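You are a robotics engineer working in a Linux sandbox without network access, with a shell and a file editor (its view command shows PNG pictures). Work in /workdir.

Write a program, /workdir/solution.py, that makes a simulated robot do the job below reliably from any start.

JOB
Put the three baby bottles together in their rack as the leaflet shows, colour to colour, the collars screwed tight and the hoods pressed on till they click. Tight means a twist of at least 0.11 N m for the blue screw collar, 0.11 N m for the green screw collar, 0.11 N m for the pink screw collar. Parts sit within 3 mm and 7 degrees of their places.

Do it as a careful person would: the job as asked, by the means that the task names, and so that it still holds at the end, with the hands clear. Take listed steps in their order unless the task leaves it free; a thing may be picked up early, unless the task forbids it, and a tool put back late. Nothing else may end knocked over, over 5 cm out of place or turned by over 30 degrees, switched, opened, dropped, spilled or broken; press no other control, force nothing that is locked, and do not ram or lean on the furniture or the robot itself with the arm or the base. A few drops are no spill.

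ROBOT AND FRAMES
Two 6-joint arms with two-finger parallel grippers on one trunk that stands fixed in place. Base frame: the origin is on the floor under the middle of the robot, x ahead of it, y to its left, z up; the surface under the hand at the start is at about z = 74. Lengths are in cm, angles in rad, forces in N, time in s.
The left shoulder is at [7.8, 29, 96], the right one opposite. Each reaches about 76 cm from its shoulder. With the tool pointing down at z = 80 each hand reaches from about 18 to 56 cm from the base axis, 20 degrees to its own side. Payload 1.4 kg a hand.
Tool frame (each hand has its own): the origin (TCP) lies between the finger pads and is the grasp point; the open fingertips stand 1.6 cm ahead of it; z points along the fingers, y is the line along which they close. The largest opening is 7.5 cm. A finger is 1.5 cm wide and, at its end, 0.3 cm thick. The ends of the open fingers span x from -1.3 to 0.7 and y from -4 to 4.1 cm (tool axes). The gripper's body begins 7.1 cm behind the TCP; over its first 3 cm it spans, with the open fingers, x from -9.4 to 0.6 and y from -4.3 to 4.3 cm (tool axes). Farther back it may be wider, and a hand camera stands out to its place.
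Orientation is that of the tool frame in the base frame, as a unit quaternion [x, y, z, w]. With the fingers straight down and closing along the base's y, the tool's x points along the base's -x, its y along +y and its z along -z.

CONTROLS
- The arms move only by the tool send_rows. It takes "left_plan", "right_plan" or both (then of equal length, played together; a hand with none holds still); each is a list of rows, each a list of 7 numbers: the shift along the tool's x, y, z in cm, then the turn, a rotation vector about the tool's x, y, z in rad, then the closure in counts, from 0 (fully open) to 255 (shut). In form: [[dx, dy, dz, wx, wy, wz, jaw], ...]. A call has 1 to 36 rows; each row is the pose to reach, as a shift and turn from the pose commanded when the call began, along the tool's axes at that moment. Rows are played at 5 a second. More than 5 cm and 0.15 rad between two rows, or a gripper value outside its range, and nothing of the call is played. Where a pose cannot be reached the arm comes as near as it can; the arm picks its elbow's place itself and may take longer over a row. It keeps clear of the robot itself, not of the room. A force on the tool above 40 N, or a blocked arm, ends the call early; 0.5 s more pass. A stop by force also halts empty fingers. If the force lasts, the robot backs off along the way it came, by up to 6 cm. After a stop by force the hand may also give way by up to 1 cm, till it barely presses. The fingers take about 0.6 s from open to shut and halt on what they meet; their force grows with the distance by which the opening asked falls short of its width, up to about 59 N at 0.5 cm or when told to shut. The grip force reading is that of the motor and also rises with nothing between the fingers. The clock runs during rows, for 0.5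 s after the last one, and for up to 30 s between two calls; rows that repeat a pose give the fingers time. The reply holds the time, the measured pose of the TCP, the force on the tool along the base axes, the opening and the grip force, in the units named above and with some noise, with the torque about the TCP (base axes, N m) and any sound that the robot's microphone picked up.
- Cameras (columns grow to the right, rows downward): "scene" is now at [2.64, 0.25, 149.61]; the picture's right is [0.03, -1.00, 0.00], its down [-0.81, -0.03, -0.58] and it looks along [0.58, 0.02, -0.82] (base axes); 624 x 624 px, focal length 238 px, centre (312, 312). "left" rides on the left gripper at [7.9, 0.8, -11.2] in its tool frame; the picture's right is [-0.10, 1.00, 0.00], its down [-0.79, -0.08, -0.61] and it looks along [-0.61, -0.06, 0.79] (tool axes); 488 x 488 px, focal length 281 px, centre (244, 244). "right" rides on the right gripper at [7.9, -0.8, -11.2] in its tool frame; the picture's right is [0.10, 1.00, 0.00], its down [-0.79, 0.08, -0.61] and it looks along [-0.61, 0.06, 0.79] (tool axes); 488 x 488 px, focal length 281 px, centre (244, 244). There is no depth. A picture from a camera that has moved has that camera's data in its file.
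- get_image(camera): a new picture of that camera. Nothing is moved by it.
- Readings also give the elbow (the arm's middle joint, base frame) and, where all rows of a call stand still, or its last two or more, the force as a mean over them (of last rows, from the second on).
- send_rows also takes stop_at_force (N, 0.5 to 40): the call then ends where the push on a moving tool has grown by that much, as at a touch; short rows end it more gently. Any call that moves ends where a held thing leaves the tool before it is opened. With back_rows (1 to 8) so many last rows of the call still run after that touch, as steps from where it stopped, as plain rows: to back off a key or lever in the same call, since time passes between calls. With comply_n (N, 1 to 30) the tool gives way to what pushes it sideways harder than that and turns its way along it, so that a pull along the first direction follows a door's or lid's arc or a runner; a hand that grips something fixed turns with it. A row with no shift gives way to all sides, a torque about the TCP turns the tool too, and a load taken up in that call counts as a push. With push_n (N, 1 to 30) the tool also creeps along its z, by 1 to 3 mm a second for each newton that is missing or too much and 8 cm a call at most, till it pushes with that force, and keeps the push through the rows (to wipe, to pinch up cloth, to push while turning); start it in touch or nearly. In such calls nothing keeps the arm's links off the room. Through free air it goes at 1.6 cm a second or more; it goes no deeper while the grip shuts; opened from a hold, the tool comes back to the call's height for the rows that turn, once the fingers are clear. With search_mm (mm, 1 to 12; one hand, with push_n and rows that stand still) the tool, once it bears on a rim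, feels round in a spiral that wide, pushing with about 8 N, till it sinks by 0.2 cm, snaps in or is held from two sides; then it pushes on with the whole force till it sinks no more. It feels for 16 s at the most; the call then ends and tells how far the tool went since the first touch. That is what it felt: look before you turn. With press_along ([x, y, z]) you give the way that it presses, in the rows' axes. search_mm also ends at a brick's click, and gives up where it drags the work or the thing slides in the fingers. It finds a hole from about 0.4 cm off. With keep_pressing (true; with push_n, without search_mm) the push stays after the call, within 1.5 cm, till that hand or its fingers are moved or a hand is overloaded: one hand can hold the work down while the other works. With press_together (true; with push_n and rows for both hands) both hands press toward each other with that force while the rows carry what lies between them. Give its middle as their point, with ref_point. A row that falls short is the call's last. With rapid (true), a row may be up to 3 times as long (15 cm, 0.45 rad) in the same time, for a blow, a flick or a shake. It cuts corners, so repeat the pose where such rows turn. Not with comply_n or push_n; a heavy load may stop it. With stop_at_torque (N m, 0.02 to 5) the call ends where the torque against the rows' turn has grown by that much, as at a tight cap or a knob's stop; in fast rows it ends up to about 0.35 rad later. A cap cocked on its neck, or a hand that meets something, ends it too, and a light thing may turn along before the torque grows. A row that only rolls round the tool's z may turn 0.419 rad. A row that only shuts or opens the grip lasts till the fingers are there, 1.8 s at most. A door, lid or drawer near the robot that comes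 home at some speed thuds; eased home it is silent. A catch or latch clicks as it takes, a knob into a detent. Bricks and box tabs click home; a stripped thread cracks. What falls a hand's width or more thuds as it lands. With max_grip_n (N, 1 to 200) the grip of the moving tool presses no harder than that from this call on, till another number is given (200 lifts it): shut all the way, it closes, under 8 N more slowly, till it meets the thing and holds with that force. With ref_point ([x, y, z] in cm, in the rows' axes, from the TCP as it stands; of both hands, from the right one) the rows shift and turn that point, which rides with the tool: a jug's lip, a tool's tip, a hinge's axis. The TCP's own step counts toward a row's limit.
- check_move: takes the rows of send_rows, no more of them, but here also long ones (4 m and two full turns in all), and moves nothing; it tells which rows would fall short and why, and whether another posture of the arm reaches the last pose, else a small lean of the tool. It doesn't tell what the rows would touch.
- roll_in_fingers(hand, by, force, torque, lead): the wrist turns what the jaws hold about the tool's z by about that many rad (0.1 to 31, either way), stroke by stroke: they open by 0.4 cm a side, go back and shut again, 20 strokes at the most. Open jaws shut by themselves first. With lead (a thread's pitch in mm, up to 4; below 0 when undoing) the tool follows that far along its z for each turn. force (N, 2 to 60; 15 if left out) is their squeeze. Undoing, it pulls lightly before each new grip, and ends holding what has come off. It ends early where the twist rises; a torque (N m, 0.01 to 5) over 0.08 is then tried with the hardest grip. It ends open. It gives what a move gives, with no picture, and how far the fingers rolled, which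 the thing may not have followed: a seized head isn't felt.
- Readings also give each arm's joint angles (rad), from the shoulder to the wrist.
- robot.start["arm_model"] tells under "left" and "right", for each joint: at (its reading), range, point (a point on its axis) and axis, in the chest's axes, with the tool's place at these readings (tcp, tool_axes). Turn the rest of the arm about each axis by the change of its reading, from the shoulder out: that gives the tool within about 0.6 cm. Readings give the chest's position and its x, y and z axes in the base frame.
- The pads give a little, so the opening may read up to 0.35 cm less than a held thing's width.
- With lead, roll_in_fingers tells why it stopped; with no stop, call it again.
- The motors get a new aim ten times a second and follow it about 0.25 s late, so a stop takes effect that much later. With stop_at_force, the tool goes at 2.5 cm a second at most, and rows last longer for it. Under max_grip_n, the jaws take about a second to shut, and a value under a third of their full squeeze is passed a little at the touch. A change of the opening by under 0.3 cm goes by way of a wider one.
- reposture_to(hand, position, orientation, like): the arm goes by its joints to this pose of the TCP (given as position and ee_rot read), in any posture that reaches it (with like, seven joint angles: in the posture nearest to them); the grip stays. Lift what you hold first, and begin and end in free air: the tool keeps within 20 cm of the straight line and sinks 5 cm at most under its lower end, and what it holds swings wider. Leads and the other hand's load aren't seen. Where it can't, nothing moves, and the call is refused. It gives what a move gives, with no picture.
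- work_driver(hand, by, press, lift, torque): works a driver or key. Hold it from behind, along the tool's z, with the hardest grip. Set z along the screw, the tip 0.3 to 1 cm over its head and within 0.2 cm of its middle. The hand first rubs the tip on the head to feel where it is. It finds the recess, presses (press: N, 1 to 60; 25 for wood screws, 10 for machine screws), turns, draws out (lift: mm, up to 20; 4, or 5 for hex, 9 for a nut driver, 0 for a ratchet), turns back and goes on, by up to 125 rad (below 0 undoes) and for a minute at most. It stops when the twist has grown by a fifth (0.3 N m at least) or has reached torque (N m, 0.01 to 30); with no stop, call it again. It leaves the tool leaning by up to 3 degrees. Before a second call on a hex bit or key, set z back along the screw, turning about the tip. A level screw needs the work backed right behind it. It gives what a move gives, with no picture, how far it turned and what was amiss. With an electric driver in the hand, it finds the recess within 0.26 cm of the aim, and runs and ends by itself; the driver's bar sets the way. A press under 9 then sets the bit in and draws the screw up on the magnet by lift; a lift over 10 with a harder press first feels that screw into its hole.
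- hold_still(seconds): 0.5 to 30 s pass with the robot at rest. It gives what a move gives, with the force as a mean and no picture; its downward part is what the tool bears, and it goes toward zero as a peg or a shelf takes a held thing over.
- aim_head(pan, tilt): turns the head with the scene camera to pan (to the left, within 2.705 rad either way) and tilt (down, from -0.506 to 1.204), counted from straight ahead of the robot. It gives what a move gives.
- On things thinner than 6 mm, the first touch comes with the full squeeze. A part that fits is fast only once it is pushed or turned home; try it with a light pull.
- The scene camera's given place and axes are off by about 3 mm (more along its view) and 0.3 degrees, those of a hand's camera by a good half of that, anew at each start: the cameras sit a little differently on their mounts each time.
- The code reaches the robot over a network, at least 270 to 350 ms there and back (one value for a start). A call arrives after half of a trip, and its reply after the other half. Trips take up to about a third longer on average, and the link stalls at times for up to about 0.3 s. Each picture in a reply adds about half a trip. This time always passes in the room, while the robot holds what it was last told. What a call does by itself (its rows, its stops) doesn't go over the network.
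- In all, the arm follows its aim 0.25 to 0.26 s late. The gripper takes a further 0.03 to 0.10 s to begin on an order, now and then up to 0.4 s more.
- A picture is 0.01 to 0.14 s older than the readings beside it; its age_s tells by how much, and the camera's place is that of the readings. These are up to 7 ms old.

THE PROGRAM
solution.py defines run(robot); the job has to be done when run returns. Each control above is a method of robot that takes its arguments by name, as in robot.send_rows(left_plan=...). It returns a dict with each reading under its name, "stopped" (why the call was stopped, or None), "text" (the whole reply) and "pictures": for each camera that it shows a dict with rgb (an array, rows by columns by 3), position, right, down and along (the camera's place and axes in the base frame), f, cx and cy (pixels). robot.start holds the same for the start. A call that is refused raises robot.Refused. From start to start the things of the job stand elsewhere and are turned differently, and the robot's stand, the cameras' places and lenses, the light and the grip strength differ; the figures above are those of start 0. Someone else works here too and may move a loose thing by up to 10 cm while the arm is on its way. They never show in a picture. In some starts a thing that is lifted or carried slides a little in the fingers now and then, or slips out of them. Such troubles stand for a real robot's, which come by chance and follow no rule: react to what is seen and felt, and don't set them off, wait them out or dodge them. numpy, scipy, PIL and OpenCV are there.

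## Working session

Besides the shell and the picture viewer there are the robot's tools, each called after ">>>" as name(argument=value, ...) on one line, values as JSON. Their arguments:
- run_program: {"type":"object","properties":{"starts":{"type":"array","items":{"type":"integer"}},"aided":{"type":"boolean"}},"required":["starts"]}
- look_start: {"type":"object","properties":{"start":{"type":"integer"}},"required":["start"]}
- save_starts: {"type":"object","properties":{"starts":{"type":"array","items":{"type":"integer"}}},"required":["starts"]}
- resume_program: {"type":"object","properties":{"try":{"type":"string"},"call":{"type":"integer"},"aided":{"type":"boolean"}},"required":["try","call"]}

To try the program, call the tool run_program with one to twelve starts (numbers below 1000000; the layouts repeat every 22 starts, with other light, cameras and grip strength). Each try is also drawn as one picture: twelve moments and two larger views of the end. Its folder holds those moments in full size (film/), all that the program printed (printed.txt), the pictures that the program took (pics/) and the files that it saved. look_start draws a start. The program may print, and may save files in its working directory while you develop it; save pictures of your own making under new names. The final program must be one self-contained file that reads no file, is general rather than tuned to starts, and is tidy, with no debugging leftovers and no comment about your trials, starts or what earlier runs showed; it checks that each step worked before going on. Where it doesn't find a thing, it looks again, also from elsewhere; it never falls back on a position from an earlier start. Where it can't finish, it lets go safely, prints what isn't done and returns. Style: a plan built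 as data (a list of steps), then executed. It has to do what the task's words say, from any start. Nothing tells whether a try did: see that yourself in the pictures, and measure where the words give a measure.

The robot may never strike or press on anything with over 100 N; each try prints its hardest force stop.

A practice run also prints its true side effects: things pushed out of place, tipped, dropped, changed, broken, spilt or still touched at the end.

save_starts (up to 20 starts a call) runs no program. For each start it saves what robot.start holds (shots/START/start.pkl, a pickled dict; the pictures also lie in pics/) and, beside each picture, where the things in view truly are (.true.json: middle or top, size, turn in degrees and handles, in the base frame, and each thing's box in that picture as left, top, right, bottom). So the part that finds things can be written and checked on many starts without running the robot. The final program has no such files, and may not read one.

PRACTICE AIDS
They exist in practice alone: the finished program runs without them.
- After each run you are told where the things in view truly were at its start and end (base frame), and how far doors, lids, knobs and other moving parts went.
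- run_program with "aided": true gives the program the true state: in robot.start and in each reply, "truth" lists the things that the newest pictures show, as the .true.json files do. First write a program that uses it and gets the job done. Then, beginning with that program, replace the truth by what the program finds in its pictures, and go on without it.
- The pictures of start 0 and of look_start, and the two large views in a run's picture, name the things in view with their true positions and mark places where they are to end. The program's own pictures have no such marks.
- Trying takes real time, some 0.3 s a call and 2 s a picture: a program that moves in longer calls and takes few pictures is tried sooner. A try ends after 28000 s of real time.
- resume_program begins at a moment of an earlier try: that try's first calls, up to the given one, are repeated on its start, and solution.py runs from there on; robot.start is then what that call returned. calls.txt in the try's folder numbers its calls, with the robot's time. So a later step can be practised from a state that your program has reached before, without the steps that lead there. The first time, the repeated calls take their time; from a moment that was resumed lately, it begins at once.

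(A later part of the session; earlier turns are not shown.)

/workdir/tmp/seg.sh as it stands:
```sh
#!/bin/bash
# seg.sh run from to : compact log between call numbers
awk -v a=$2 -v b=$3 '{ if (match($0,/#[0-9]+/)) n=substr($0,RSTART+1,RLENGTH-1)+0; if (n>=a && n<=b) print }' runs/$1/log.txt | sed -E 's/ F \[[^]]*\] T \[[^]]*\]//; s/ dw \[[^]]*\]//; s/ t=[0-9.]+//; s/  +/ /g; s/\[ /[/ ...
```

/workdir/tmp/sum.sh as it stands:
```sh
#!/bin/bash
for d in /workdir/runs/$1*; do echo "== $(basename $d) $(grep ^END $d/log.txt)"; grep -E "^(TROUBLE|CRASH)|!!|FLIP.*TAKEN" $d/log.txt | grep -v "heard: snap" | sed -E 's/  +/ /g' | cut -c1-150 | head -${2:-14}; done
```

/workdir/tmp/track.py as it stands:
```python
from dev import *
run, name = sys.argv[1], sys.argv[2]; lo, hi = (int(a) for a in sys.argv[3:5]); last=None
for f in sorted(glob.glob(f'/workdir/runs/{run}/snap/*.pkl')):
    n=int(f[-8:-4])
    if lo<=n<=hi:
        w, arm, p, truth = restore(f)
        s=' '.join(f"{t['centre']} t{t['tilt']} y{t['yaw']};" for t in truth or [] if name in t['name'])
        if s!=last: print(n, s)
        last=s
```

>>> run_program(starts=[45,47,48,72,53,54,56,57,60,65,73,62], aided=true)

```text
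start 45: the program ran to its end; ended at 1319 s after 711 calls; force stops 0; side effects: none; picture: runs/043_start45/film.png
truly, at the start (base frame, cm): blue baby bottle middle [35.0, 38.1, 78.9], turned -171.0 degrees; vent tube middle [64.2, 31.0, 75.3], turned 21.0 degrees; vent insert middle [62.9, 18.3, 75.7], turned -136.0 degrees; bottle teat middle [32.9, -11.6, 76.3], turned 18.0 degrees; green baby bottle middle [50.1, 22.6, 79.7], turned 150.0 degrees; vent tube middle [38.0, -4.5, 75.3], turned 52.0 degrees; vent insert middle [59.7, 0.2, 74.9], turned 106.0 degrees; pink baby bottle middle [37.7, 6.6, 79.7], turned 5.0 degrees; vent tube middle [45.8, 31.3, 75.7], turned 135.0 degrees; vent insert middle [61.4, -14.9, 74.9], turned 49.0 degrees; bottle teat middle [33.9, -21.5, 76.3], turned 132.0 degrees; blue screw collar middle [52.7, -34.5, 76.1], turned 53.0 degrees; blue teat hood middle [41.2, -50.3, 77.2], turned -79.0 degrees; green screw collar middle [41.4, -19.5, 75.3], turned -5.0 degrees; green teat hood middle [61.5, -52.0, 77.2], turned 135.0 degrees; pink screw collar middle [52.5, -62.1, 75.3], turned 163.0 degrees
truly, at the end (base frame, cm): blue baby bottle middle [51.4, -2.8, 79.7], turned -68.0 degrees; vent tube middle [51.2, -21.1, 81.3], turned 163.0 degrees; vent insert middle [51.4, -3.0, 85.8], turned -1.0 degrees; green baby bottle middle [51.4, -12.0, 79.7], turned -130.0 degrees; vent tube middle [51.4, -11.9, 81.3], turned -144.0 degrees; vent insert middle [51.3, -12.0, 85.8], turned -115.0 degrees; bottle teat middle [51.3, -21.2, 87.1], turned -172.0 degrees; pink baby bottle middle [51.3, -21.2, 79.7], turned 99.0 degrees; vent tube middle [51.3, -2.9, 81.3], turned -159.0 degrees; vent insert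 middle [51.2, -21.1, 85.8], turned 130.0 degrees; blue screw collar middle [51.4, -2.8, 84.8], turned -110.0 degrees; blue teat hood middle [51.4, -2.8, 87.8], turned -20.0 degrees; green screw collar middle [51.4, -12.0, 84.8], turned 103.0 degrees; green teat hood middle [51.4, -12.0, 87.8], turned 174.0 degrees; pink screw collar middle [51.3, -21.2, 84.8], turned -24.0 degrees; pink teat hood middle [51.3, -21.2, 87.8], turned -84.0 degrees

start 47: the program ran to its end; ended at 1280 s after 700 calls; force stops 0; side effects: none; picture: runs/043_start47/film.png
truly, at the start (base frame, cm): blue baby bottle middle [57.0, 6.1, 78.9], turned 0.0 degrees; vent tube middle [35.0, 28.7, 76.1], turned -42.0 degrees; vent insert middle [37.6, -1.0, 74.9], turned 62.0 degrees; bottle teat middle [30.2, -7.4, 76.3], turned 20.0 degrees; green baby bottle middle [44.9, 41.3, 78.9], turned 50.0 degrees; vent tube middle [37.2, 15.1, 76.1], turned 12.0 degrees; vent insert middle [52.9, 11.6, 75.7], turned 168.0 degrees; bottle teat middle [27.0, -30.8, 76.8], turned 144.0 degrees; pink baby bottle middle [29.2, 12.0, 79.7], turned 164.0 degrees; vent tube middle [43.5, 31.3, 76.1], turned 134.0 degrees; vent insert middle [38.0, 43.3, 74.9], turned 99.0 degrees; bottle teat middle [50.6, -39.3, 77.1], turned 133.0 degrees; blue screw collar middle [60.6, -41.9, 75.7], turned 72.0 degrees; blue teat hood middle [51.9, -47.4, 77.2], turned 26.0 degrees; green screw collar middle [37.2, -36.2, 76.1], turned -65.0 degrees; green teat hood middle [56.6, -19.1, 76.4], turned -52.0 degrees
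truly, at the end (base frame, cm): blue baby bottle middle [46.3, 2.1, 79.7], turned 125.0 degrees; vent tube middle [46.1, -16.4, 81.3], turned -86.0 degrees; green baby bottle middle [46.1, -7.1, 79.7], turned 126.0 degrees; vent tube middle [46.0, -7.1, 81.3], turned -151.0 degrees; pink baby bottle middle [46.0, -16.4, 79.7], turned -82.0 degrees; vent tube middle [46.3, 2.1, 81.3], turned -178.0 degrees; blue screw collar middle [46.3, 2.1, 84.8], turned -114.0 degrees; blue teat hood middle [46.3, 2.1, 87.8], turned 87.0 degrees; green screw collar middle [46.1, -7.1, 84.8], turned 111.0 degrees; green teat hood middle [46.1, -7.1, 87.8], turned -33.0 degrees; pink screw collar middle [46.0, -16.4, 84.8], turned -89.0 degrees; pink teat hood middle [46.0, -16.4, 87.8], turned -67.0 degrees; teat board middle [43.4, -37.7, 74.4], turned -90.0 degrees; bottle board middle [43.4, 23.3, 76.4], turned -90.0 degrees

start 48: the program ran to its end; ended at 1383 s after 737 calls; force stops 0; side effects: none; picture: runs/043_start48/film.png
truly, at the start (base frame, cm): blue baby bottle middle [37.3, 41.9, 79.7], turned 110.0 degrees; vent tube middle [34.4, 18.0, 75.7], turned -152.0 degrees; vent insert middle [50.2, 54.9, 74.9], turned 37.0 degrees; bottle teat middle [29.3, -11.3, 76.7], turned 102.0 degrees; green baby bottle middle [29.1, 40.4, 79.7], turned -159.0 degrees; vent tube middle [30.1, 25.6, 75.7], turned -100.0 degrees; vent insert middle [38.0, 50.3, 74.9], turned -17.0 degrees; bottle teat middle [54.1, -15.8, 77.1], turned 160.0 degrees; pink baby bottle middle [66.2, 42.9, 78.9], turned -110.0 degrees; vent tube middle [43.4, 28.6, 76.1], turned -46.0 degrees; vent insert middle [28.7, 8.4, 74.9], turned 113.0 degrees; bottle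 teat middle [56.3, 5.2, 76.3], turned -23.0 degrees; blue screw collar middle [61.9, -47.4, 75.3], turned -83.0 degrees; blue teat hood middle [52.5, -24.4, 77.2], turned -3.0 degrees; green screw collar middle [35.8, -26.3, 76.1], turned 94.0 degrees; green teat hood middle [39.9, -33.6, 77.2], turned 105.0 degrees
truly, at the end (base frame, cm): blue baby bottle middle [46.2, 12.0, 79.7], turned -164.0 degrees; vent tube middle [46.2, 12.0, 81.3], turned -91.0 degrees; bottle teat middle [46.3, 12.0, 87.1], turned -77.0 degrees; green baby bottle middle [46.3, 2.9, 79.7], turned -69.0 degrees; vent tube middle [46.3, 3.0, 81.3], turned -143.0 degrees; bottle teat middle [46.2, -6.2, 87.1], turned -45.0 degrees; pink baby bottle middle [46.3, -6.2, 79.7], turned -31.0 degrees; vent tube middle [46.3, -6.2, 81.3], turned -173.0 degrees; bottle teat middle [46.3, 2.9, 87.1], turned 149.0 degrees; blue screw collar middle [46.2, 12.0, 84.8], turned 121.0 degrees; blue teat hood middle [46.2, 12.0, 87.8], turned 31.0 degrees; green screw collar middle [46.3, 2.9, 84.8], turned -89.0 degrees; green teat hood middle [46.3, 2.9, 87.8], turned 152.0 degrees; pink screw collar middle [46.3, -6.2, 84.8], turned -43.0 degrees; pink teat hood middle [46.3, -6.2, 87.8], turned 138.0 degrees; bottle board middle [43.4, 33.3, 76.4], turned -90.0 degrees
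seat teat (blue): the teat was missed by the fingers

start 72: the program ran to its end; ended at 1716 s after 839 calls; force stops 0; side effects: bb tube0 on the floor; picture: runs/043_start72/film.png
truly, at the start (base frame, cm): blue baby bottle middle [28.9, -0.3, 78.9], turned 140.0 degrees; vent tube middle [21.6, 25.0, 75.7], turned 132.0 degrees; vent insert middle [21.2, 35.5, 74.9], turned 146.0 degrees; bottle teat middle [42.8, -33.1, 77.1], turned 59.0 degrees; green baby bottle middle [49.8, 24.7, 79.7], turned 145.0 degrees; vent tube middle [26.1, 42.1, 75.7], turned -172.0 degrees; vent insert middle [34.8, 24.3, 75.7], turned -77.0 degrees; bottle teat middle [42.9, -40.6, 77.1], turned 152.0 degrees; pink baby bottle middle [32.1, 35.4, 79.7], turned 86.0 degrees; vent tube middle [35.4, 9.7, 75.3], turned -13.0 degrees; bottle teat middle [50.9, -8.1, 76.3], turned 89.0 degrees; blue screw collar middle [68.7, -42.3, 75.3], turned -5.0 degrees; blue teat hood middle [57.5, -32.4, 76.4], turned -46.0 degrees; green screw collar middle [30.9, -31.8, 76.1], turned 23.0 degrees; green teat hood middle [52.1, -48.0, 76.4], turned -87.0 degrees; pink screw collar middle [31.2, -10.5, 75.3], turned 105.0 degrees
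truly, at the end (base frame, cm): blue baby bottle middle [41.1, 7.1, 79.7], turned -68.0 degrees; vent insert middle [21.2, 35.5, 74.9], turned 146.0 degrees; bottle teat middle [41.1, 7.0, 87.1], turned -113.0 degrees; green baby bottle middle [41.1, -2.2, 79.7], turned -107.0 degrees; vent tube middle [41.1, 7.0, 81.3], turned -167.0 degrees; bottle teat middle [41.1, -2.1, 87.1], turned -13.0 degrees; pink baby bottle middle [41.2, -11.5, 79.7], turned 20.0 degrees; bottle teat middle [50.9, -8.1, 76.3], turned 89.0 degrees; blue screw collar middle [41.1, 7.1, 84.8], turned -173.0 degrees; blue teat hood middle [41.1, 7.1, 87.8], turned -1.0 degrees; green screw collar middle [41.1, -2.2, 84.8], turned -156.0 degrees; green teat hood middle [41.1, -2.2, 87.8], turned -20.0 degrees; pink screw collar middle [31.2, -10.5, 75.3], turned 105.0 degrees; pink teat hood middle [24.7, -40.7, 77.2], turned -69.0 degrees; teat board middle [38.4, -32.7, 74.4], turned -90.0 degrees; bottle board middle [38.4, 28.3, 76.4], turned -90.0 degrees
secure tube (None): the tube was missed by the fingers
seat tube (pink): no tube was found for the pink bottle
seat tube (pink): no tube was found for the pink bottle
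seat tube (pink): no tube was found for the pink bottle
seat tube (pink): no tube was found for the pink bottle
seat tube (pink): no tube was found for the pink bottle
seat tube (pink): no tube was found for the pink bottle
not done: seat tube (pink)
not done: seat insert (pink)
not done: seat teat (pink)
not done: seat collar (pink)
not done: screw collar (pink)
not done: seat hood (pink)
not done: press hood (pink)

start 53: the program ran to its end; ended at 1275 s after 688 calls; force stops 0; side effects: none; picture: runs/043_start53/film.png
truly, at the start (base frame, cm): blue baby bottle middle [77.1, 18.5, 78.9], turned -32.0 degrees; vent tube middle [36.9, -15.5, 75.3], turned -131.0 degrees; vent insert middle [38.5, 1.1, 75.7], turned 158.0 degrees; bottle teat middle [60.5, -26.1, 76.3], turned 10.0 degrees; green baby bottle middle [58.3, 2.2, 79.7], turned 3.0 degrees; vent tube middle [60.7, -13.5, 75.3], turned -21.0 degrees; vent insert middle [52.0, 2.2, 75.7], turned -74.0 degrees; bottle teat middle [63.4, -64.4, 76.3], turned 2.0 degrees; pink baby bottle middle [34.5, -5.7, 78.9], turned -159.0 degrees; vent tube middle [44.7, 27.2, 75.6], turned 134.0 degrees; vent insert middle [66.7, 31.7, 74.9], turned 60.0 degrees; bottle teat middle [42.4, -38.0, 77.1], turned -54.0 degrees; blue screw collar middle [40.6, -65.2, 75.3], turned 28.0 degrees; blue teat hood middle [41.3, -53.4, 77.2], turned 176.0 degrees; green screw collar middle [32.5, -23.5, 75.3], turned 13.0 degrees; pink screw collar middle [33.3, -32.0, 75.3], turned -53.0 degrees
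truly, at the end (base frame, cm): blue baby bottle middle [51.4, -7.8, 79.7], turned 79.0 degrees; vent tube middle [51.2, -17.1, 81.3], turned -124.0 degrees; vent insert middle [51.3, -17.1, 85.8], turned -100.0 degrees; green baby bottle middle [51.3, -17.0, 79.7], turned 132.0 degrees; vent tube middle [51.3, -26.4, 81.3], turned -5.0 degrees; vent insert middle [51.3, -26.3, 85.8], turned 46.0 degrees; pink baby bottle middle [51.2, -26.4, 79.7], turned -42.0 degrees; vent tube middle [51.4, -7.8, 81.3], turned 178.0 degrees; bottle teat middle [51.2, -17.1, 87.1], turned 116.0 degrees; blue screw collar middle [51.4, -7.8, 84.8], turned -111.0 degrees; blue teat hood middle [51.4, -7.8, 87.8], turned -120.0 degrees; green screw collar middle [51.3, -17.0, 84.8], turned 152.0 degrees; green teat hood middle [51.3, -17.0, 87.8], turned -103.0 degrees; pink screw collar middle [51.2, -26.4, 84.8], turned 94.0 degrees; pink teat hood middle [51.2, -26.4, 87.8], turned -98.0 degrees

start 54: the program ran to its end; ended at 1310 s after 689 calls; force stops 0; side effects: none; picture: runs/043_start54/film.png
truly, at the start (base frame, cm): blue baby bottle middle [56.3, 46.8, 78.9], turned -44.0 degrees; vent tube middle [55.5, 28.6, 75.7], turned -68.0 degrees; vent insert middle [43.1, 23.4, 75.7], turned 99.0 degrees; bottle teat middle [25.4, -12.9, 76.3], turned 53.0 degrees; green baby bottle middle [49.8, 19.9, 79.7], turned 13.0 degrees; vent tube middle [26.2, 21.3, 76.0], turned -65.0 degrees; vent insert middle [62.9, 30.7, 74.9], turned -14.0 degrees; bottle teat middle [28.0, -33.0, 77.1], turned -121.0 degrees; pink baby bottle middle [28.6, 31.5, 79.7], turned -105.0 degrees; vent tube middle [28.0, 10.5, 75.3], turned 171.0 degrees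; vent insert middle [29.3, 3.2, 74.9], turned 11.0 degrees; bottle teat middle [60.8, -31.7, 76.3], turned -71.0 degrees; blue screw collar middle [55.6, -50.2, 75.3], turned -72.0 degrees; blue teat hood middle [49.0, -34.4, 77.2], turned -2.0 degrees; green screw collar middle [30.7, -5.0, 75.3], turned 155.0 degrees; green teat hood middle [48.0, -25.1, 77.2], turned -7.0 degrees
truly, at the end (base frame, cm): blue baby bottle middle [41.0, 7.1, 79.7], turned 43.0 degrees; bottle teat middle [41.0, 7.1, 87.1], turned -136.0 degrees; green baby bottle middle [41.0, -2.2, 79.7], turned 98.0 degrees; vent tube middle [41.0, -11.6, 81.3], turned -133.0 degrees; pink baby bottle middle [41.0, -11.5, 79.7], turned 29.0 degrees; bottle teat middle [41.0, -2.1, 87.1], turned 101.0 degrees; blue screw collar middle [41.0, 7.1, 84.8], turned 137.0 degrees; blue teat hood middle [41.0, 7.1, 87.8], turned 46.0 degrees; green screw collar middle [41.0, -2.2, 84.8], turned -116.0 degrees; green teat hood middle [41.0, -2.2, 87.8], turned 27.0 degrees; pink screw collar middle [41.0, -11.5, 84.8], turned 51.0 degrees; pink teat hood middle [41.0, -11.5, 87.8], turned 114.0 degrees; bottle board middle [38.4, 28.3, 76.4], turned -90.0 degrees; teat board middle [38.4, -32.7, 74.4], turned -90.0 degrees

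start 56: the program ran to its end; ended at 1380 s after 745 calls; force stops 0; side effects: none; picture: runs/043_start56/film.png
truly, at the start (base frame, cm): blue baby bottle middle [71.4, 20.9, 76.5], turned -92.0 degrees; vent tube middle [42.4, -8.1, 75.3], turned 176.0 degrees; vent insert middle [33.5, -2.1, 74.9], turned -10.0 degrees; green baby bottle middle [67.1, 34.9, 78.9], turned 76.0 degrees; vent tube middle [44.6, 7.9, 76.1], turned -48.0 degrees; vent insert middle [37.6, -9.8, 74.9], turned -7.0 degrees; bottle teat middle [34.9, -39.6, 77.1], turned 77.0 degrees; pink baby bottle middle [47.5, 39.7, 78.9], turned -179.0 degrees; vent tube middle [68.3, 9.7, 75.3], turned -172.0 degrees; vent insert middle [39.4, -26.6, 74.9], turned -99.0 degrees; blue screw collar middle [58.5, -42.9, 76.1], turned -85.0 degrees; green screw collar middle [40.9, -50.5, 76.1], turned -73.0 degrees; pink teat hood middle [32.8, -26.3, 76.4], turned 121.0 degrees; bottle board middle [48.4, 13.3, 76.4], turned -90.0 degrees; bottle rack middle [51.2, -17.2, 75.4], turned -90.0 degrees; teat board middle [49.4, -46.9, 74.4], turned -90.0 degrees
truly, at the end (base frame, cm): blue baby bottle middle [51.3, -7.9, 79.7], turned 126.0 degrees; vent tube middle [51.2, -7.9, 81.3], turned -112.0 degrees; vent insert middle [51.2, -17.4, 85.8], turned 99.0 degrees; green baby bottle middle [51.3, -17.3, 79.7], turned -158.0 degrees; vent tube middle [51.3, -17.3, 81.3], turned -153.0 degrees; vent insert middle [51.2, -26.2, 85.8], turned 102.0 degrees; bottle teat middle [51.2, -7.9, 87.1], turned -85.0 degrees; pink baby bottle middle [51.2, -26.3, 79.7], turned -111.0 degrees; vent tube middle [51.3, -26.2, 81.3], turned -72.0 degrees; vent insert middle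 [51.2, -7.8, 85.8], turned 70.0 degrees; bottle teat middle [51.2, -17.3, 87.1], turned -120.0 degrees; blue screw collar middle [51.3, -7.9, 84.8], turned 99.0 degrees; blue teat hood middle [51.3, -7.9, 87.8], turned -141.0 degrees; green screw collar middle [51.3, -17.3, 84.8], turned 117.0 degrees; green teat hood middle [51.3, -17.3, 87.8], turned 96.0 degrees; pink screw collar middle [51.2, -26.3, 84.8], turned -16.0 degrees

start 57: the program ran to its end; ended at 1490 s after 823 calls; force stops 0; side effects: none; picture: runs/043_start57/film.png
truly, at the start (base frame, cm): blue baby bottle middle [49.5, 19.0, 79.7], turned 10.0 degrees; vent tube middle [60.1, 13.9, 75.7], turned 32.0 degrees; vent insert middle [60.9, 35.3, 75.7], turned 101.0 degrees; bottle teat middle [64.5, -27.9, 76.9], turned -143.0 degrees; green baby bottle middle [44.6, 48.8, 78.9], turned -168.0 degrees; vent tube middle [42.6, 28.4, 76.1], turned -26.0 degrees; vent insert middle [40.2, -9.0, 74.9], turned 11.0 degrees; bottle teat middle [47.8, -47.1, 76.7], turned -92.0 degrees; pink baby bottle middle [40.1, 7.1, 78.9], turned -61.0 degrees; vent tube middle [59.2, 40.1, 75.7], turned 155.0 degrees; vent insert middle [31.2, 12.9, 74.9], turned 161.0 degrees; bottle teat middle [63.0, 2.4, 76.3], turned -161.0 degrees; blue screw collar middle [54.6, -29.6, 76.1], turned 172.0 degrees; blue teat hood middle [35.5, -39.9, 77.2], turned -33.0 degrees; green screw collar middle [31.2, -17.3, 75.3], turned 169.0 degrees; green teat hood middle [65.5, -45.3, 76.8], turned -122.0 degrees
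truly, at the end (base frame, cm): blue baby bottle middle [51.5, 6.9, 79.7], turned -178.0 degrees; vent tube middle [51.2, -11.3, 81.3], turned -167.0 degrees; bottle teat middle [51.5, 6.9, 87.1], turned 74.0 degrees; green baby bottle middle [51.3, -2.3, 79.7], turned -89.0 degrees; vent tube middle [51.2, -2.3, 81.3], turned -85.0 degrees; pink baby bottle middle [51.3, -11.3, 79.7], turned 50.0 degrees; vent tube middle [51.5, 6.9, 81.3], turned -154.0 degrees; bottle teat middle [51.2, -2.4, 87.1], turned -8.0 degrees; blue screw collar middle [51.5, 6.9, 84.8], turned 13.0 degrees; blue teat hood middle [51.5, 6.9, 87.8], turned 27.0 degrees; green screw collar middle [51.3, -2.3, 84.8], turned -39.0 degrees; green teat hood middle [51.3, -2.3, 87.8], turned -69.0 degrees; pink screw collar middle [51.3, -11.3, 84.8], turned -14.0 degrees; pink teat hood middle [51.3, -11.3, 87.8], turned -129.0 degrees
seat teat (pink): the way is out of reach

start 60: the program ran to its end; ended at 1413 s after 773 calls; force stops 0; side effects: none; picture: runs/043_start60/film.png
truly, at the start (base frame, cm): blue baby bottle middle [34.1, 36.4, 79.7], turned 8.0 degrees; vent tube middle [47.8, 47.4, 75.3], turned -92.0 degrees; vent insert middle [61.9, 53.5, 74.9], turned -2.0 degrees; bottle teat middle [65.6, -25.4, 76.3], turned -156.0 degrees; green baby bottle middle [56.6, 41.8, 79.7], turned 80.0 degrees; vent tube middle [30.1, 43.9, 75.6], turned 165.0 degrees; vent insert middle [24.3, 25.6, 74.9], turned 26.0 degrees; bottle teat middle [35.7, -37.1, 77.1], turned 82.0 degrees; pink baby bottle middle [36.2, 10.6, 78.9], turned 87.0 degrees; vent tube middle [52.2, 24.0, 76.1], turned -33.0 degrees; vent insert middle [29.8, 8.1, 74.9],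 turned 3.0 degrees; blue screw collar middle [52.9, -16.6, 76.1], turned -161.0 degrees; blue teat hood middle [28.5, -42.1, 76.8], turned 15.0 degrees; green screw collar middle [32.5, -6.9, 75.3], turned -101.0 degrees; green teat hood middle [27.7, -33.9, 77.0], turned -163.0 degrees; pink screw collar middle [36.9, -25.4, 76.1], turned -116.0 degrees
truly, at the end (base frame, cm): blue baby bottle middle [46.4, 12.0, 79.7], turned 140.0 degrees; vent tube middle [46.3, -6.4, 81.3], turned 3.0 degrees; bottle teat middle [46.4, 12.1, 87.1], turned 24.0 degrees; green baby bottle middle [46.5, 2.8, 79.7], turned 62.0 degrees; vent tube middle [46.3, 12.1, 81.3], turned -160.0 degrees; bottle teat middle [46.3, -6.4, 87.1], turned 17.0 degrees; pink baby bottle middle [46.3, -6.4, 79.7], turned -44.0 degrees; vent tube middle [46.5, 2.9, 81.3], turned 148.0 degrees; bottle teat middle [46.5, 2.9, 87.1], turned -49.0 degrees; blue screw collar middle [46.4, 12.0, 84.8], turned 5.0 degrees; blue teat hood middle [46.4, 12.0, 87.8], turned 127.0 degrees; green screw collar middle [46.5, 2.8, 84.8], turned -72.0 degrees; green teat hood middle [46.5, 2.8, 87.8], turned -7.0 degrees; pink screw collar middle [46.3, -6.4, 84.8], turned 147.0 degrees; pink teat hood middle [46.3, -6.4, 87.8], turned 31.0 degrees; bottle board middle [44.0, 32.9, 76.4], turned -91.0 degrees

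start 65: the program ran to its end; ended at 1564 s after 815 calls; force stops 0; side effects: none; picture: runs/043_start65/film.png
truly, at the start (base frame, cm): blue baby bottle middle [63.3, 48.7, 78.9], turned 4.0 degrees; vent tube middle [52.8, 20.0, 76.1], turned -124.0 degrees; vent insert middle [59.5, 22.2, 74.9], turned -42.0 degrees; bottle teat middle [43.8, -63.8, 76.3], turned 165.0 degrees; green baby bottle middle [33.8, 15.8, 79.7], turned -120.0 degrees; vent tube middle [45.0, 35.8, 75.7], turned -67.0 degrees; vent insert middle [33.5, 27.8, 75.7], turned -105.0 degrees; bottle teat middle [41.5, -33.4, 77.1], turned 49.0 degrees; pink baby bottle middle [36.5, 47.2, 78.9], turned 130.0 degrees; vent tube middle [42.6, 19.5, 76.1], turned 78.0 degrees; vent insert middle [36.7, -1.4, 74.9], turned -98.0 degrees; bottle teat middle [56.2, -15.8, 76.3], turned -60.0 degrees; blue screw collar middle [65.7, -44.8, 75.3], turned 108.0 degrees; blue teat hood middle [31.5, -25.5, 77.2], turned 112.0 degrees; green screw collar middle [61.0, -56.2, 75.3], turned 159.0 degrees; green teat hood middle [52.3, -35.0, 77.2], turned 138.0 degrees
truly, at the end (base frame, cm): blue baby bottle middle [46.4, 2.1, 79.7], turned -56.0 degrees; vent tube middle [46.2, -16.5, 81.3], turned -102.0 degrees; bottle teat middle [43.8, -63.8, 76.3], turned 165.0 degrees; green baby bottle middle [46.4, -7.1, 79.7], turned -148.0 degrees; vent tube middle [46.4, 2.1, 81.3], turned 147.0 degrees; vent insert middle [34.4, 1.3, 75.1], turned 147.0 degrees; pink baby bottle middle [46.2, -16.5, 79.7], turned 171.0 degrees; vent tube middle [46.4, -7.0, 81.3], turned 71.0 degrees; bottle teat middle [46.4, 2.1, 87.1], turned -34.0 degrees; blue screw collar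 middle [46.4, 2.1, 84.8], turned -179.0 degrees; blue teat hood middle [46.4, 2.1, 87.8], turned 119.0 degrees; green screw collar middle [61.0, -56.2, 75.3], turned 159.0 degrees; green teat hood middle [52.3, -35.0, 77.2], turned 138.0 degrees; pink screw collar middle [46.2, -16.5, 84.8], turned -95.0 degrees; pink teat hood middle [46.2, -16.5, 87.8], turned -158.0 degrees; teat board middle [42.8, -37.3, 74.4], turned -91.0 degrees
seat insert (green): the left arm was stopped: stopped in row 4 (left hand): the held thing left the tool; the commanded pose is now the measured one
seat insert (green): the insert was missed by the fingers
seat insert (green): no grip takes the insert to its seat
seat insert (green): no grip takes the insert to its seat
seat insert (green): the insert does not go into its seat
seat insert (green): the insert does not get to its seat
not done: seat insert (green)
not done: seat teat (green)
not done: seat collar (green)
not done: screw collar (green)
not done: seat hood (green)
not done: press hood (green)

start 73: the program ran to its end; ended at 2394 s after 1238 calls; force stops 0; side effects: none; picture: runs/043_start73/film.png
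truly, at the start (base frame, cm): blue baby bottle middle [46.8, 35.3, 79.7], turned -40.0 degrees; vent tube middle [59.4, 14.8, 75.7], turned 13.0 degrees; vent insert middle [31.5, -1.2, 74.9], turned -134.0 degrees; bottle teat middle [38.2, -5.5, 76.3], turned -87.0 degrees; green baby bottle middle [71.6, 36.4, 76.5], turned -85.0 degrees; vent tube middle [34.0, 22.7, 75.7], turned 139.0 degrees; vent insert middle [62.3, 44.6, 74.9], turned 82.0 degrees; pink baby bottle middle [52.4, 18.0, 79.7], turned 157.0 degrees; vent tube middle [37.3, 3.5, 75.3], turned 165.0 degrees; vent insert middle [43.9, 16.3, 75.7], turned -34.0 degrees; bottle teat middle [36.8, -12.6, 76.3], turned -11.0 degrees; blue screw collar middle [45.4, -45.8, 75.9], turned 6.0 degrees; blue teat hood middle [54.0, -24.8, 77.2], turned 153.0 degrees; green screw collar middle [78.7, -45.0, 75.3], turned -97.0 degrees; green teat hood middle [38.6, -30.2, 77.2], turned 151.0 degrees; pink screw collar middle [34.5, -19.7, 75.8], turned -51.0 degrees
truly, at the end (base frame, cm): blue baby bottle middle [51.7, 7.2, 79.7], turned 99.0 degrees; vent tube middle [51.4, -2.0, 81.3], turned -96.0 degrees; green baby bottle middle [51.5, -2.0, 79.7], turned 88.0 degrees; vent tube middle [51.7, 7.2, 81.3], turned -137.0 degrees; pink baby bottle middle [51.6, -11.2, 79.7], turned -71.0 degrees; vent tube middle [51.6, -11.3, 81.3], turned 167.0 degrees; blue screw collar middle [51.7, 7.2, 84.8], turned -49.0 degrees; blue teat hood middle [51.7, 7.2, 87.8], turned -158.0 degrees; green screw collar middle [51.5, -2.0, 84.8], turned 149.0 degrees; green teat hood middle [51.5, -2.0, 87.8], turned -176.0 degrees; pink screw collar middle [51.6, -11.2, 84.8], turned 12.0 degrees; pink teat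 hood middle [51.6, -11.2, 87.8], turned 98.0 degrees
seat insert (pink): the insert does not get to its seat
seat insert (pink): the insert was missed by the fingers
seat insert (pink): the insert does not get to its seat
seat teat (pink): the teat does not go into its seat
seat teat (pink): the teat does not go into its seat

start 62: the program ran to its end; ended at 1411 s after 767 calls; force stops 0; side effects: none; picture: runs/043_start62/film.png
truly, at the start (base frame, cm): blue baby bottle middle [46.1, 29.8, 79.7], turned -45.0 degrees; vent tube middle [35.2, 37.2, 76.1], turned 170.0 degrees; vent insert middle [37.9, -6.6, 74.9], turned -165.0 degrees; bottle teat middle [50.0, -50.1, 76.3], turned -82.0 degrees; green baby bottle middle [58.7, 28.8, 79.7], turned -1.0 degrees; vent tube middle [37.1, 21.5, 75.7], turned 20.0 degrees; vent insert middle [38.1, 3.0, 74.9], turned 180.0 degrees; bottle teat middle [55.8, -17.7, 77.1], turned -67.0 degrees; pink baby bottle middle [53.7, 57.4, 78.9], turned 4.0 degrees; vent tube middle [52.9, 20.2, 76.1], turned -173.0 degrees; vent insert middle [32.9, 5.1, 74.9], turned 16.0 degrees; bottle teat middle [35.5, -42.1, 76.7], turned -81.0 degrees; blue screw collar middle [48.4, -25.8, 76.1], turned 16.0 degrees; blue teat hood middle [50.2, -37.8, 77.2], turned -147.0 degrees; green screw collar middle [32.2, -27.7, 75.9], turned 156.0 degrees; green teat hood middle [80.7, -20.8, 76.4], turned 12.0 degrees
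truly, at the end (base frame, cm): blue baby bottle middle [51.6, 12.0, 79.7], turned 78.0 degrees; vent tube middle [51.4, 2.8, 81.3], turned -147.0 degrees; green baby bottle middle [51.4, 2.8, 79.7], turned 158.0 degrees; vent tube middle [51.6, 12.1, 81.3], turned -137.0 degrees; pink baby bottle middle [51.3, -6.3, 79.7], turned 90.0 degrees; vent tube middle [51.3, -6.3, 81.3], turned -128.0 degrees; blue screw collar middle [51.6, 12.0, 84.8], turned -165.0 degrees; blue teat hood middle [51.6, 12.0, 87.8], turned -96.0 degrees; green screw collar middle [51.4, 2.8, 84.8], turned -21.0 degrees; green teat hood middle [51.4, 2.8, 87.8], turned 39.0 degrees; pink screw collar middle [51.3, -6.3, 84.8], turned -48.0 degrees; pink teat hood middle [51.3, -6.3, 87.8], turned 120.0 degrees
```

```bash
cd /workdir; bash tmp/sum.sh 043 8
```

```text
== 043_start45 END t=1318.5 cpu=114 MB 373
== 043_start47 END t=1280.2 cpu=101 MB 374
== 043_start48 END t=1382.9 cpu=101 MB 391
TROUBLE seat teat blue the teat was missed by the fingers
== 043_start53 END t=1274.8 cpu=101 MB 384
== 043_start54 END t=1309.7 cpu=121 MB 385
== 043_start56 END t=1380.3 cpu=99 MB 370
== 043_start57 END t=1489.5 cpu=131 MB 379
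TROUBLE seat teat pink the way is out of reach
== 043_start60 END t=1412.5 cpu=93 MB 375
 #231 t=399.6 !! left hand out of reach, approached as far as the arm can: row 7 (row 7: the arm would meet the robot's body; short by 0.4 cm and 0.14
== 043_start62 END t=1410.4 cpu=128 MB 393
== 043_start65 END t=1563.6 cpu=143 MB 372
 #269 t=487.6 !! stopped in row 4 (left hand): the held thing left the tool; the commanded pose is now the measured one stopped in row 4 (left hand): 
TROUBLE seat insert green the left arm was stopped: stopped in row 4 (left hand): the held thing left the tool; the commanded pose is now the measured
 #281 t=507.3 !! left hand out of reach, approached as far as the arm can: row 4 (row 4: the arm would meet the robot's body; short by 1.1 cm and 0.10
TROUBLE seat insert green the insert was missed by the fingers
TROUBLE seat insert green no grip takes the insert to its seat
 second guess FLIP insert 0.47 -> 0.83 TAKEN
TROUBLE seat insert green no grip takes the insert to its seat
TROUBLE seat insert green the insert does not go into its seat
== 043_start72 END t=1716.1 cpu=275 MB 544
 #58 t=146.6 !! heard: thud, thud
TROUBLE secure tube None the tube was missed by the fingers
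TROUBLE seat tube pink no tube was found for the pink bottle
TROUBLE seat tube pink no tube was found for the pink bottle
TROUBLE seat tube pink no tube was found for the pink bottle
TROUBLE seat tube pink no tube was found for the pink bottle
TROUBLE seat tube pink no tube was found for the pink bottle
TROUBLE seat tube pink no tube was found for the pink bottle
== 043_start73 END t=2394.0 cpu=201 MB 383
TROUBLE seat insert pink the insert does not get to its seat
TROUBLE seat insert pink the insert was missed by the fingers
 second guess FLIP insert 0.52 -> 0.66 TAKEN
TROUBLE seat insert pink the insert does not get to its seat
 second guess FLIP insert 0.55 -> 0.97 TAKEN
TROUBLE seat teat pink the teat does not go into its seat
TROUBLE seat teat pink the teat does not go into its seat
```

```bash
cd /workdir; grep -n "^STEP" runs/043_start72/log.txt | head -4; grep FOUND runs/043_start72/log.txt | head -1 | cut -c1-600; bash tmp/seg.sh 043_start72 49 66 220; cd tmp; python3 track.py 043_start72 tube 0 66 | cut -c1-200 | head -8
```

```text
1:STEP survey #0 t=0 cpu=0
50:STEP secure tube None #49 t=118.4 cpu=57
67:STEP free_hands #61 t=151.1 cpu=60
69:STEP secure tube None #62 t=153.4 cpu=60
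FOUND blue collar[ 69 -42]t0 green collar[ 31 -32]t0 pink collar[ 31 -10]t0 blue hood[ 58 -32]t0 green hood[ 52 -48]t0 pink hood[ 25 -41]t4 insert[35 25]t0 insert[21 35]t180 insert[37 42]t0 blue bottle[29  0]t0 green bottle[50 25]t0 pink bottle[32 36]t0 teat[51 -8]t0 teat[ 43 -33]t0 teat[ 43 -41]t0 tube[35 10]t78 tube[26 42]t84 tube[21 25]t85 MISSING {}
 #49 LOOK q=0.83 n=733 r dp [-0.1 -0.18 -0.07] 
FOUND blue collar[69 -42]t0 green collar[31 -32]t0 pink collar[31 -10]t0 blue hood[58 -32]t0 green hood[52 -48]t0 pink hood[25 -41]t4 insert[35 25]t0 insert[21 35]t180 insert[37 42]t0 blue bottle[29 0]t0 green bottle[50 
STEP secure tube None #49 cpu=57
 plan tube cost inf legs 0 sites 1
PICK tube [21.26 25.09 75.69] t85 left lean -84 w0.82 d2.5 final False fall 0.05 rest [29.15 9.7 74.43] t79
 #50 r 10r at [26.96 -32.15 115.57] miss [-0.3 -0.03 0.47] dq [-1 -18 -3 -2 4 4] w 7.48
 #51 l 11r at [22.81 23.74 81.04] miss [-0.22 0.04 -0.08] dq [0 5 2 2 2 2] w 2.72
 #52 LOOK q=0.83 n=374 l dp [-0.2 0.1 0.14] tube:[0.07 0.2 -0.06]/1d s0.89n190 ERR [-0.24 0.27 0.01] t83/84
 seek insert r13 -> 0.28 [21.2 35.47 74.85] t180
 #53 l 6r at [21.96 24.75 77.94] miss [-0.28 -0.07 -0.05] dq [-7 2 5 0 1 1] w 2.72
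 #54 LOOK q=0.79 n=355 l dp [-0.16 0.08 -0.1] tube:[0.03 0. 0.04]/0d s0.78n235 ERR [-0.2 0.27 0.04] t84/84
 #55 l 4r at [21.83 25.16 77.08] miss [-0.11 0.03 0.17] dq [1 -3 -1 10 1 3] w 2.72
 #56 l 2r at [21.82 25.17 77.06] miss [-0.12 0.04 0.14] dq [0 -3 0 9 0 1] w 2.71
 #57 l 2r at [21.81 25.16 77.03] miss [-0.18 0.03 0.05] dq [0 1 0 6 1 0] w 2.71
 #58 !! heard: thud, thud
 #58 closed 0.01 10.1
 #61 l 5r at [23.65 23.9 81.23] miss [0.42 -0.04 0.03] dq [4 -1 -8 -5 0 3] w 1.99
TROUBLE secure tube None the tube was missed by the fingers
attempt:2145 < secure:1835 < put_aside:1825 < pick:1903 < forget:1723
STEP free_hands #61 cpu=60
 #62 l 6r at [23.69 23.91 86.26] miss [0.04 0.01 0.03] dq [0 -1 -1 1 -2 -3] w 1.99
STEP secure tube None #62 cpu=60
STEP seat bottle blue #62 cpu=60
 #64 l 11r at [27.04 32.45 115.82] miss [-0.34 0.07 0.46] dq [2 -18 -4 0 -3 1] w 1.99
 #65 l 9r at [19.14 25.78 95.25] miss [-0.1 -0.39 0.04] dq [-6 3 -3 3 18 -5] w 7.42
 #66 LOOK q=0.75 n=623 l dp [-0.12 0.1 0.15] 
6 [21.6, 25.0, 75.7] t84 y132.0; [26.1, 42.1, 75.7] t84 y-172.0; [35.4, 9.7, 75.3] t78 y-13.0;
66 [-76.9, 15.6, 1.3] t78 y11.0; [25.8, 42.0, 75.7] t84 y-170.0; [35.4, 9.7, 75.3] t78 y-13.0;
```

```bash
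cd /workdir; bash tmp/seg.sh 043_start65 255 420 200 | grep -v "^ #.* [lr] [0-9]*r at\|second guess.*kept\|DIP\|FOUND" | sed -E 's/ [lr] dp \[[^]]*\]//' | head -90
```

```text
 dipped [-0.01 -0.06 0.14]
 #256 LOOK q=0.84 n=1021 insert:[0. 0. -0.]/0d s0.90n51 ERR [0.17 -0.51 -0.2] t1/3
 sits True insert [0. -0.07 0.14] t0.6 0.45
 ENTER insert True
 #260 LOOK q=0.85 n=1018 insert:[-0.05 0.04 -0.12]/0d s0.94n35 ERR [0.01 -0.4 -0.16] t0/0
 sits True insert [-0.06 0.04 -0.12] t0.2
STEP seat insert green #260 cpu=57
PICK insert [33.41 27.77 75.65] t0 left lean 30 w2.22 d0 final True fall 0.15 rest [46.07 -7.74 84.89] t0
 #263 LOOK q=0.86 n=565 insert:[-0.07 -0.05 -0.]/0d s0.92n59 ERR [-0.16 -0.08 -0.05] t0/0
 #265 LOOK q=0.84 n=526 insert:[0.05 0.01 0.]/0d s0.92n63 ERR [-0.12 -0.07 -0.05] t0/0
 #268 closed 2.04 34.1
 #269 !! stopped in row 4 (left hand): the held thing left the tool; the commanded pose is now the measured one stopped in row 4 (left hand): the held thing left the tool; the commanded pose is now th
TROUBLE seat insert green the left arm was stopped: stopped in row 4 (left hand): the held thing left the tool; the commanded pose is now the measured one
attempt:2145 < seat:1811 < pick:1906 < withdraw:1067 < follow:2224 < follow:1033 < send:1002
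STEP free_hands #269 cpu=58
 #270 closed 0.0 44.9
 second guess insert 0.23 -> 0.66 TAKEN
 #271 LOOK q=0.84 n=430 insert:[1.37 -0.26 0.57]/2d s0.66n65 ERR [-0.79 0.04 0.41] t1/0
STEP seat insert green #274 cpu=58
 #278 LOOK q=0.84 n=477 
 #280 LOOK q=0.83 n=278 
 #281 !! left hand out of reach, approached as far as the arm can: row 4 (row 4: the arm would meet the robot's body; short by 1.1 cm and 0.105 rad)
 #282 LOOK q=0.82 n=438 
PICK insert [34.03 27.66 75.65] t0 left lean 30 w2.22 d0 final True fall 0.15 rest [46.06 -7.74 84.89] t0
 #285 LOOK q=0.86 n=581 insert:[-0.04 0.03 -0.]/0d s0.91n58 ERR [-0.21 -0.11 -0.05] t0/0
 #287 LOOK q=0.87 n=551 insert:[0.01 0.01 0.]/1d s0.95n63 ERR [-0.2 -0.1 -0.05] t0/0
 #290 closed 0.0 22.6
TROUBLE seat insert green the insert was missed by the fingers
attempt:2145 < seat:1811 < pick:1903 < forget:1723
STEP free_hands #293 cpu=60
STEP seat insert pink #294 cpu=60
 #298 LOOK q=0.83 n=478 
 #300 LOOK q=0.85 n=284 
 #302 LOOK q=0.81 n=422 
PICK insert [36.56 -1.66 74.86] t0 right lean 6 w2.22 d0 final True fall 0.00 rest [46.04 -16.66 84.84] t0
 #306 LOOK q=0.77 n=721 insert:[-0. 0.01 -0.]/0d s0.89n54 ERR [-0.14 -0.25 -0.04] t0/0
 #308 LOOK q=0.76 n=709 insert:[0.02 0.01 -0.]/0d s0.93n55 ERR [-0.12 -0.24 -0.04] t0/0
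 #310 closed 2.15 34.0
 #312 LOOK q=0.77 n=663 insert:[-0.01 0.03 0.01]/1d s0.85n59 ERR [-0.14 -0.33 -0.04] t1/0
SET_IN insert [36.46 -1.73 78.86] t1 right lean 5 w2.25 d0 final True fall 0.00 rest [46.04 -16.66 84.84] t0
 #314 LOOK q=0.87 n=1090 insert:[-0. 0. 0.]/0d s0.92n59 ERR [-0.02 -0.44 -0.08] t0/0
 #316 LOOK q=0.86 n=1073 insert:[-0. 0. 0.]/0d s0.88n59 ERR [-0.03 -0.38 -0.03] t0/0
 dipped [-0.28 -0.12 0.12]
 #325 LOOK q=0.86 n=1037 insert:[0.01 -0. 0.01]/0d s0.98n49 ERR [0.01 -0.35 -0.13] t2/2
 sits True insert [-0.24 -0.09 0.08] t1.7 0.45
 ENTER insert True
 #329 LOOK q=0.87 n=1097 insert:[-0.04 -0.03 -0.05]/0d s0.98n43 ERR [0.01 -0.4 -0.16] t0/0
 sits True insert [-0.04 -0.03 -0.05] t0.1
STEP seat insert green #329 cpu=65
 #333 LOOK q=0.88 n=791 insert:[0. 0. 0.]/0d s0.00n0 ERR [0.01 -0.4 -0.11] t0/0
 #335 LOOK q=0.80 n=694 insert:[0. 0. 0.]/0d s0.00n0 ERR [0.01 -0.4 -0.11] t0/0
 #337 LOOK q=0.80 n=599 insert:[0. 0. 0.]/0d s0.00n0 ERR [0.01 -0.4 -0.11] t0/0
INSPECTED insert [43.48 9.77 75.1] t87 ERR [0.08 -0.23 -0.] t87/90
 plan insert cost inf legs 0 sites 2
 plan insert cost inf legs 0 sites 104
TROUBLE seat insert green no grip takes the insert to its seat
attempt:2145 < seat:1807
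STEP free_hands #337 cpu=69
STEP seat insert green #338 cpu=69
 #340 LOOK q=0.90 n=795 insert:[0. 0. 0.]/0d s0.00n0 ERR [0.01 -0.4 -0.11] t0/0
 #342 LOOK q=0.80 n=711 insert:[0. 0. 0.]/0d s0.00n0 ERR [0.01 -0.4 -0.11] t0/0
 #344 LOOK q=0.84 n=594 insert:[0. 0. 0.]/0d s0.00n0 ERR [0.01 -0.4 -0.11] t0/0
INSPECTED insert [43.86 9.69 75.05] t74 ERR [0.46 -0.31 -0.05] t74/90
PICK insert [43.86 9.69 75.05] t74 left lean -66 w2.22 d1.5 final True fall 0.15 rest [46.07 -7.72 84.9] t0
 second guess FLIP insert 0.47 -> 0.83 TAKEN
 #346 LOOK q=0.83 n=575 insert:[-0.46 0.05 -0.01]/4d s0.83n66 ERR [0. -0.2 -0.07] t106/90
 seek insert r2 -> 0.66 [43.4 9.8 75.03] t106
 plan insert cost inf legs 0 sites 2
 plan insert cost inf legs 0 sites 104
TROUBLE seat insert green no grip takes the insert to its seat
attempt:2145 < seat:1807
STEP free_hands #346 cpu=73
STEP seat insert green #347 cpu=73
 #349 LOOK q=0.87 n=821 insert:[-0.03 -0. 0.03]/1d s0.59n49 ERR [-0.03 -0.2 -0.02] t105/90
 #351 LOOK q=0.79 n=700 insert:[-0. -0. 0.]/0d s0.85n48 ERR [-0.03 -0.2 -0.02] t105/90
 #353 LOOK q=0.79 n=595 insert:[-0.01 0.01 0.01]/0d s0.90n49 ERR [-0.03 -0.19 -0.01] t105/90
INSPECTED insert [43.77 9.75 75.07] t74 ERR [0.37 -0.25 -0.03] t74/90
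PICK insert [43.77 9.75 75.07] t74 right lean 63 w2.22 d0 final True fall 0.15 rest [46.08 -7.72 84.9] t0
 #356 LOOK q=0.69 n=633 insert:[-0.53 0.35 0.06]/7d s0.59n49 ERR [-0.19 0.02 -0.03] t79/90
 seek insert r2 -> 0.37 [43.21 10.02 75.07] t79
 #358 LOOK q=0.74 n=599 insert:[0.01 0.03 0.01]/1d s0.73n52 ERR [-0.18 0.03 -0.03] t79/90
 #362 closed 1.7 31.4
 #364 LOOK q=0.68 n=544 insert:[0.03 0.33 0.]/3d s0.76n49 ERR [-0.21 -0.34 -0.29] t78/97
SET_IN insert [43.09 9.76 78.71] t78 right lean 63 w1.80 d0 final True fall 0.15 rest [46.08 -7.72 84.9] t0
 #366 LOOK q=0.82 n=672 insert:[0.01 -0. -0.01]/0d s0.82n51 ERR [0.15 -0.05 0.11] t1/174
 #368 LOOK q=0.85 n=790 insert:[0. 0. -0.01]/0d s0.84n50 ERR [0.16 -0.04 0.07] t1/174
 dipped [0.24 0.06 1.18]
 #372 LOOK q=0.82 n=761 insert:[0. 0. -0.]/0d s0.83n52 ERR [0.07 -0.01 0.06] t1/174
 sits False insert [0.19 0.02 1.11] t0.8 0.45
 WRIGGLE
```

```bash
cd /workdir; bash tmp/seg.sh 043_start65 261 270 200 | cut -c1-170; bash tmp/seg.sh 043_start65 283 291 200 | cut -c1-170; cd tmp; python3 - <<'E'
from dev import *
ims=[cv2.imread(f'/workdir/runs/{r}/snap/{n:04d}.jpg')[250:850,200:800] for r,n in (('043_start65',265),('043_start65',287),('043_start72',54))]
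cv2.imwrite('m.png',cv2.resize(np.hstack(ims),None,fx=.8,fy=.8))
E
```

```text
 #262 l 11r at [31.84 27.75 80.01] miss [-0.35 -0.22 -0.07] dq [-12 -3 0 16 -7 -8] w 4.05
 #263 LOOK q=0.86 n=565 l dp [0.04 -0.13 -0.11] insert:[-0.07 -0.05 -0.]/0d s0.92n59 ERR [-0.16 -0.08 -0.05] t0/0
 #264 l 4r at [32.5 27.8 78.69] miss [-0.01 -0.06 0.07] dq [-1 -4 1 2 2 0] w 4.05
 #265 LOOK q=0.84 n=526 l dp [-0.1 -0.06 -0.06] insert:[0.05 0.01 0.]/0d s0.92n63 ERR [-0.12 -0.07 -0.05] t0/0
 #266 l 5r at [32.78 27.96 77.39] miss [-0.08 0.14 -0.07] dq [6 2 0 2 1 -1] w 4.05
 #267 l 2r at [32.87 27.69 77.43] miss [-0. -0.12 0.] dq [-5 0 -1 1 0 0] w 4.05
 #268 closed 2.04 34.1
 #269 !! stopped in row 4 (left hand): the held thing left the tool; the commanded pose is now the measured one stopped in row 4 (left hand): the held thing left the tool
TROUBLE seat insert green the left arm was stopped: stopped in row 4 (left hand): the held thing left the tool; the commanded pose is now the measured one
attempt:2145 < seat:1811 < pick:1906 < withdraw:1067 < follow:2224 < follow:1033 < send:1002
STEP free_hands #269 cpu=58
 #270 closed 0.0 44.9
 second guess insert 0.23 -> 0.66 TAKEN
 #284 l 6r at [32.65 28.08 79.82] miss [-0.21 0.05 -0.25] dq [-1 9 -1 4 -4 -1] w 4.03
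 #285 LOOK q=0.86 n=581 l dp [0.07 -0.09 0.] insert:[-0.04 0.03 -0.]/0d s0.91n58 ERR [-0.21 -0.11 -0.05] t0/0
 #286 l 4r at [33.3 28.02 78.66] miss [0.1 0.08 0.04] dq [3 2 -5 4 -1 -2] w 4.03
 #287 LOOK q=0.87 n=551 l dp [-0.11 -0.01 -0.08] insert:[0.01 0.01 0.]/1d s0.95n63 ERR [-0.2 -0.1 -0.05] t0/0
 #288 l 5r at [33.28 27.88 77.39] miss [-0.22 0.02 -0.07] dq [1 -2 7 -3 0 0] w 4.03
 #289 l 2r at [33.44 27.9 77.45] miss [-0.05 0.02 -0.01] dq [0 -1 0 2 -1 1] w 4.03
 #290 closed 0.0 22.6
```

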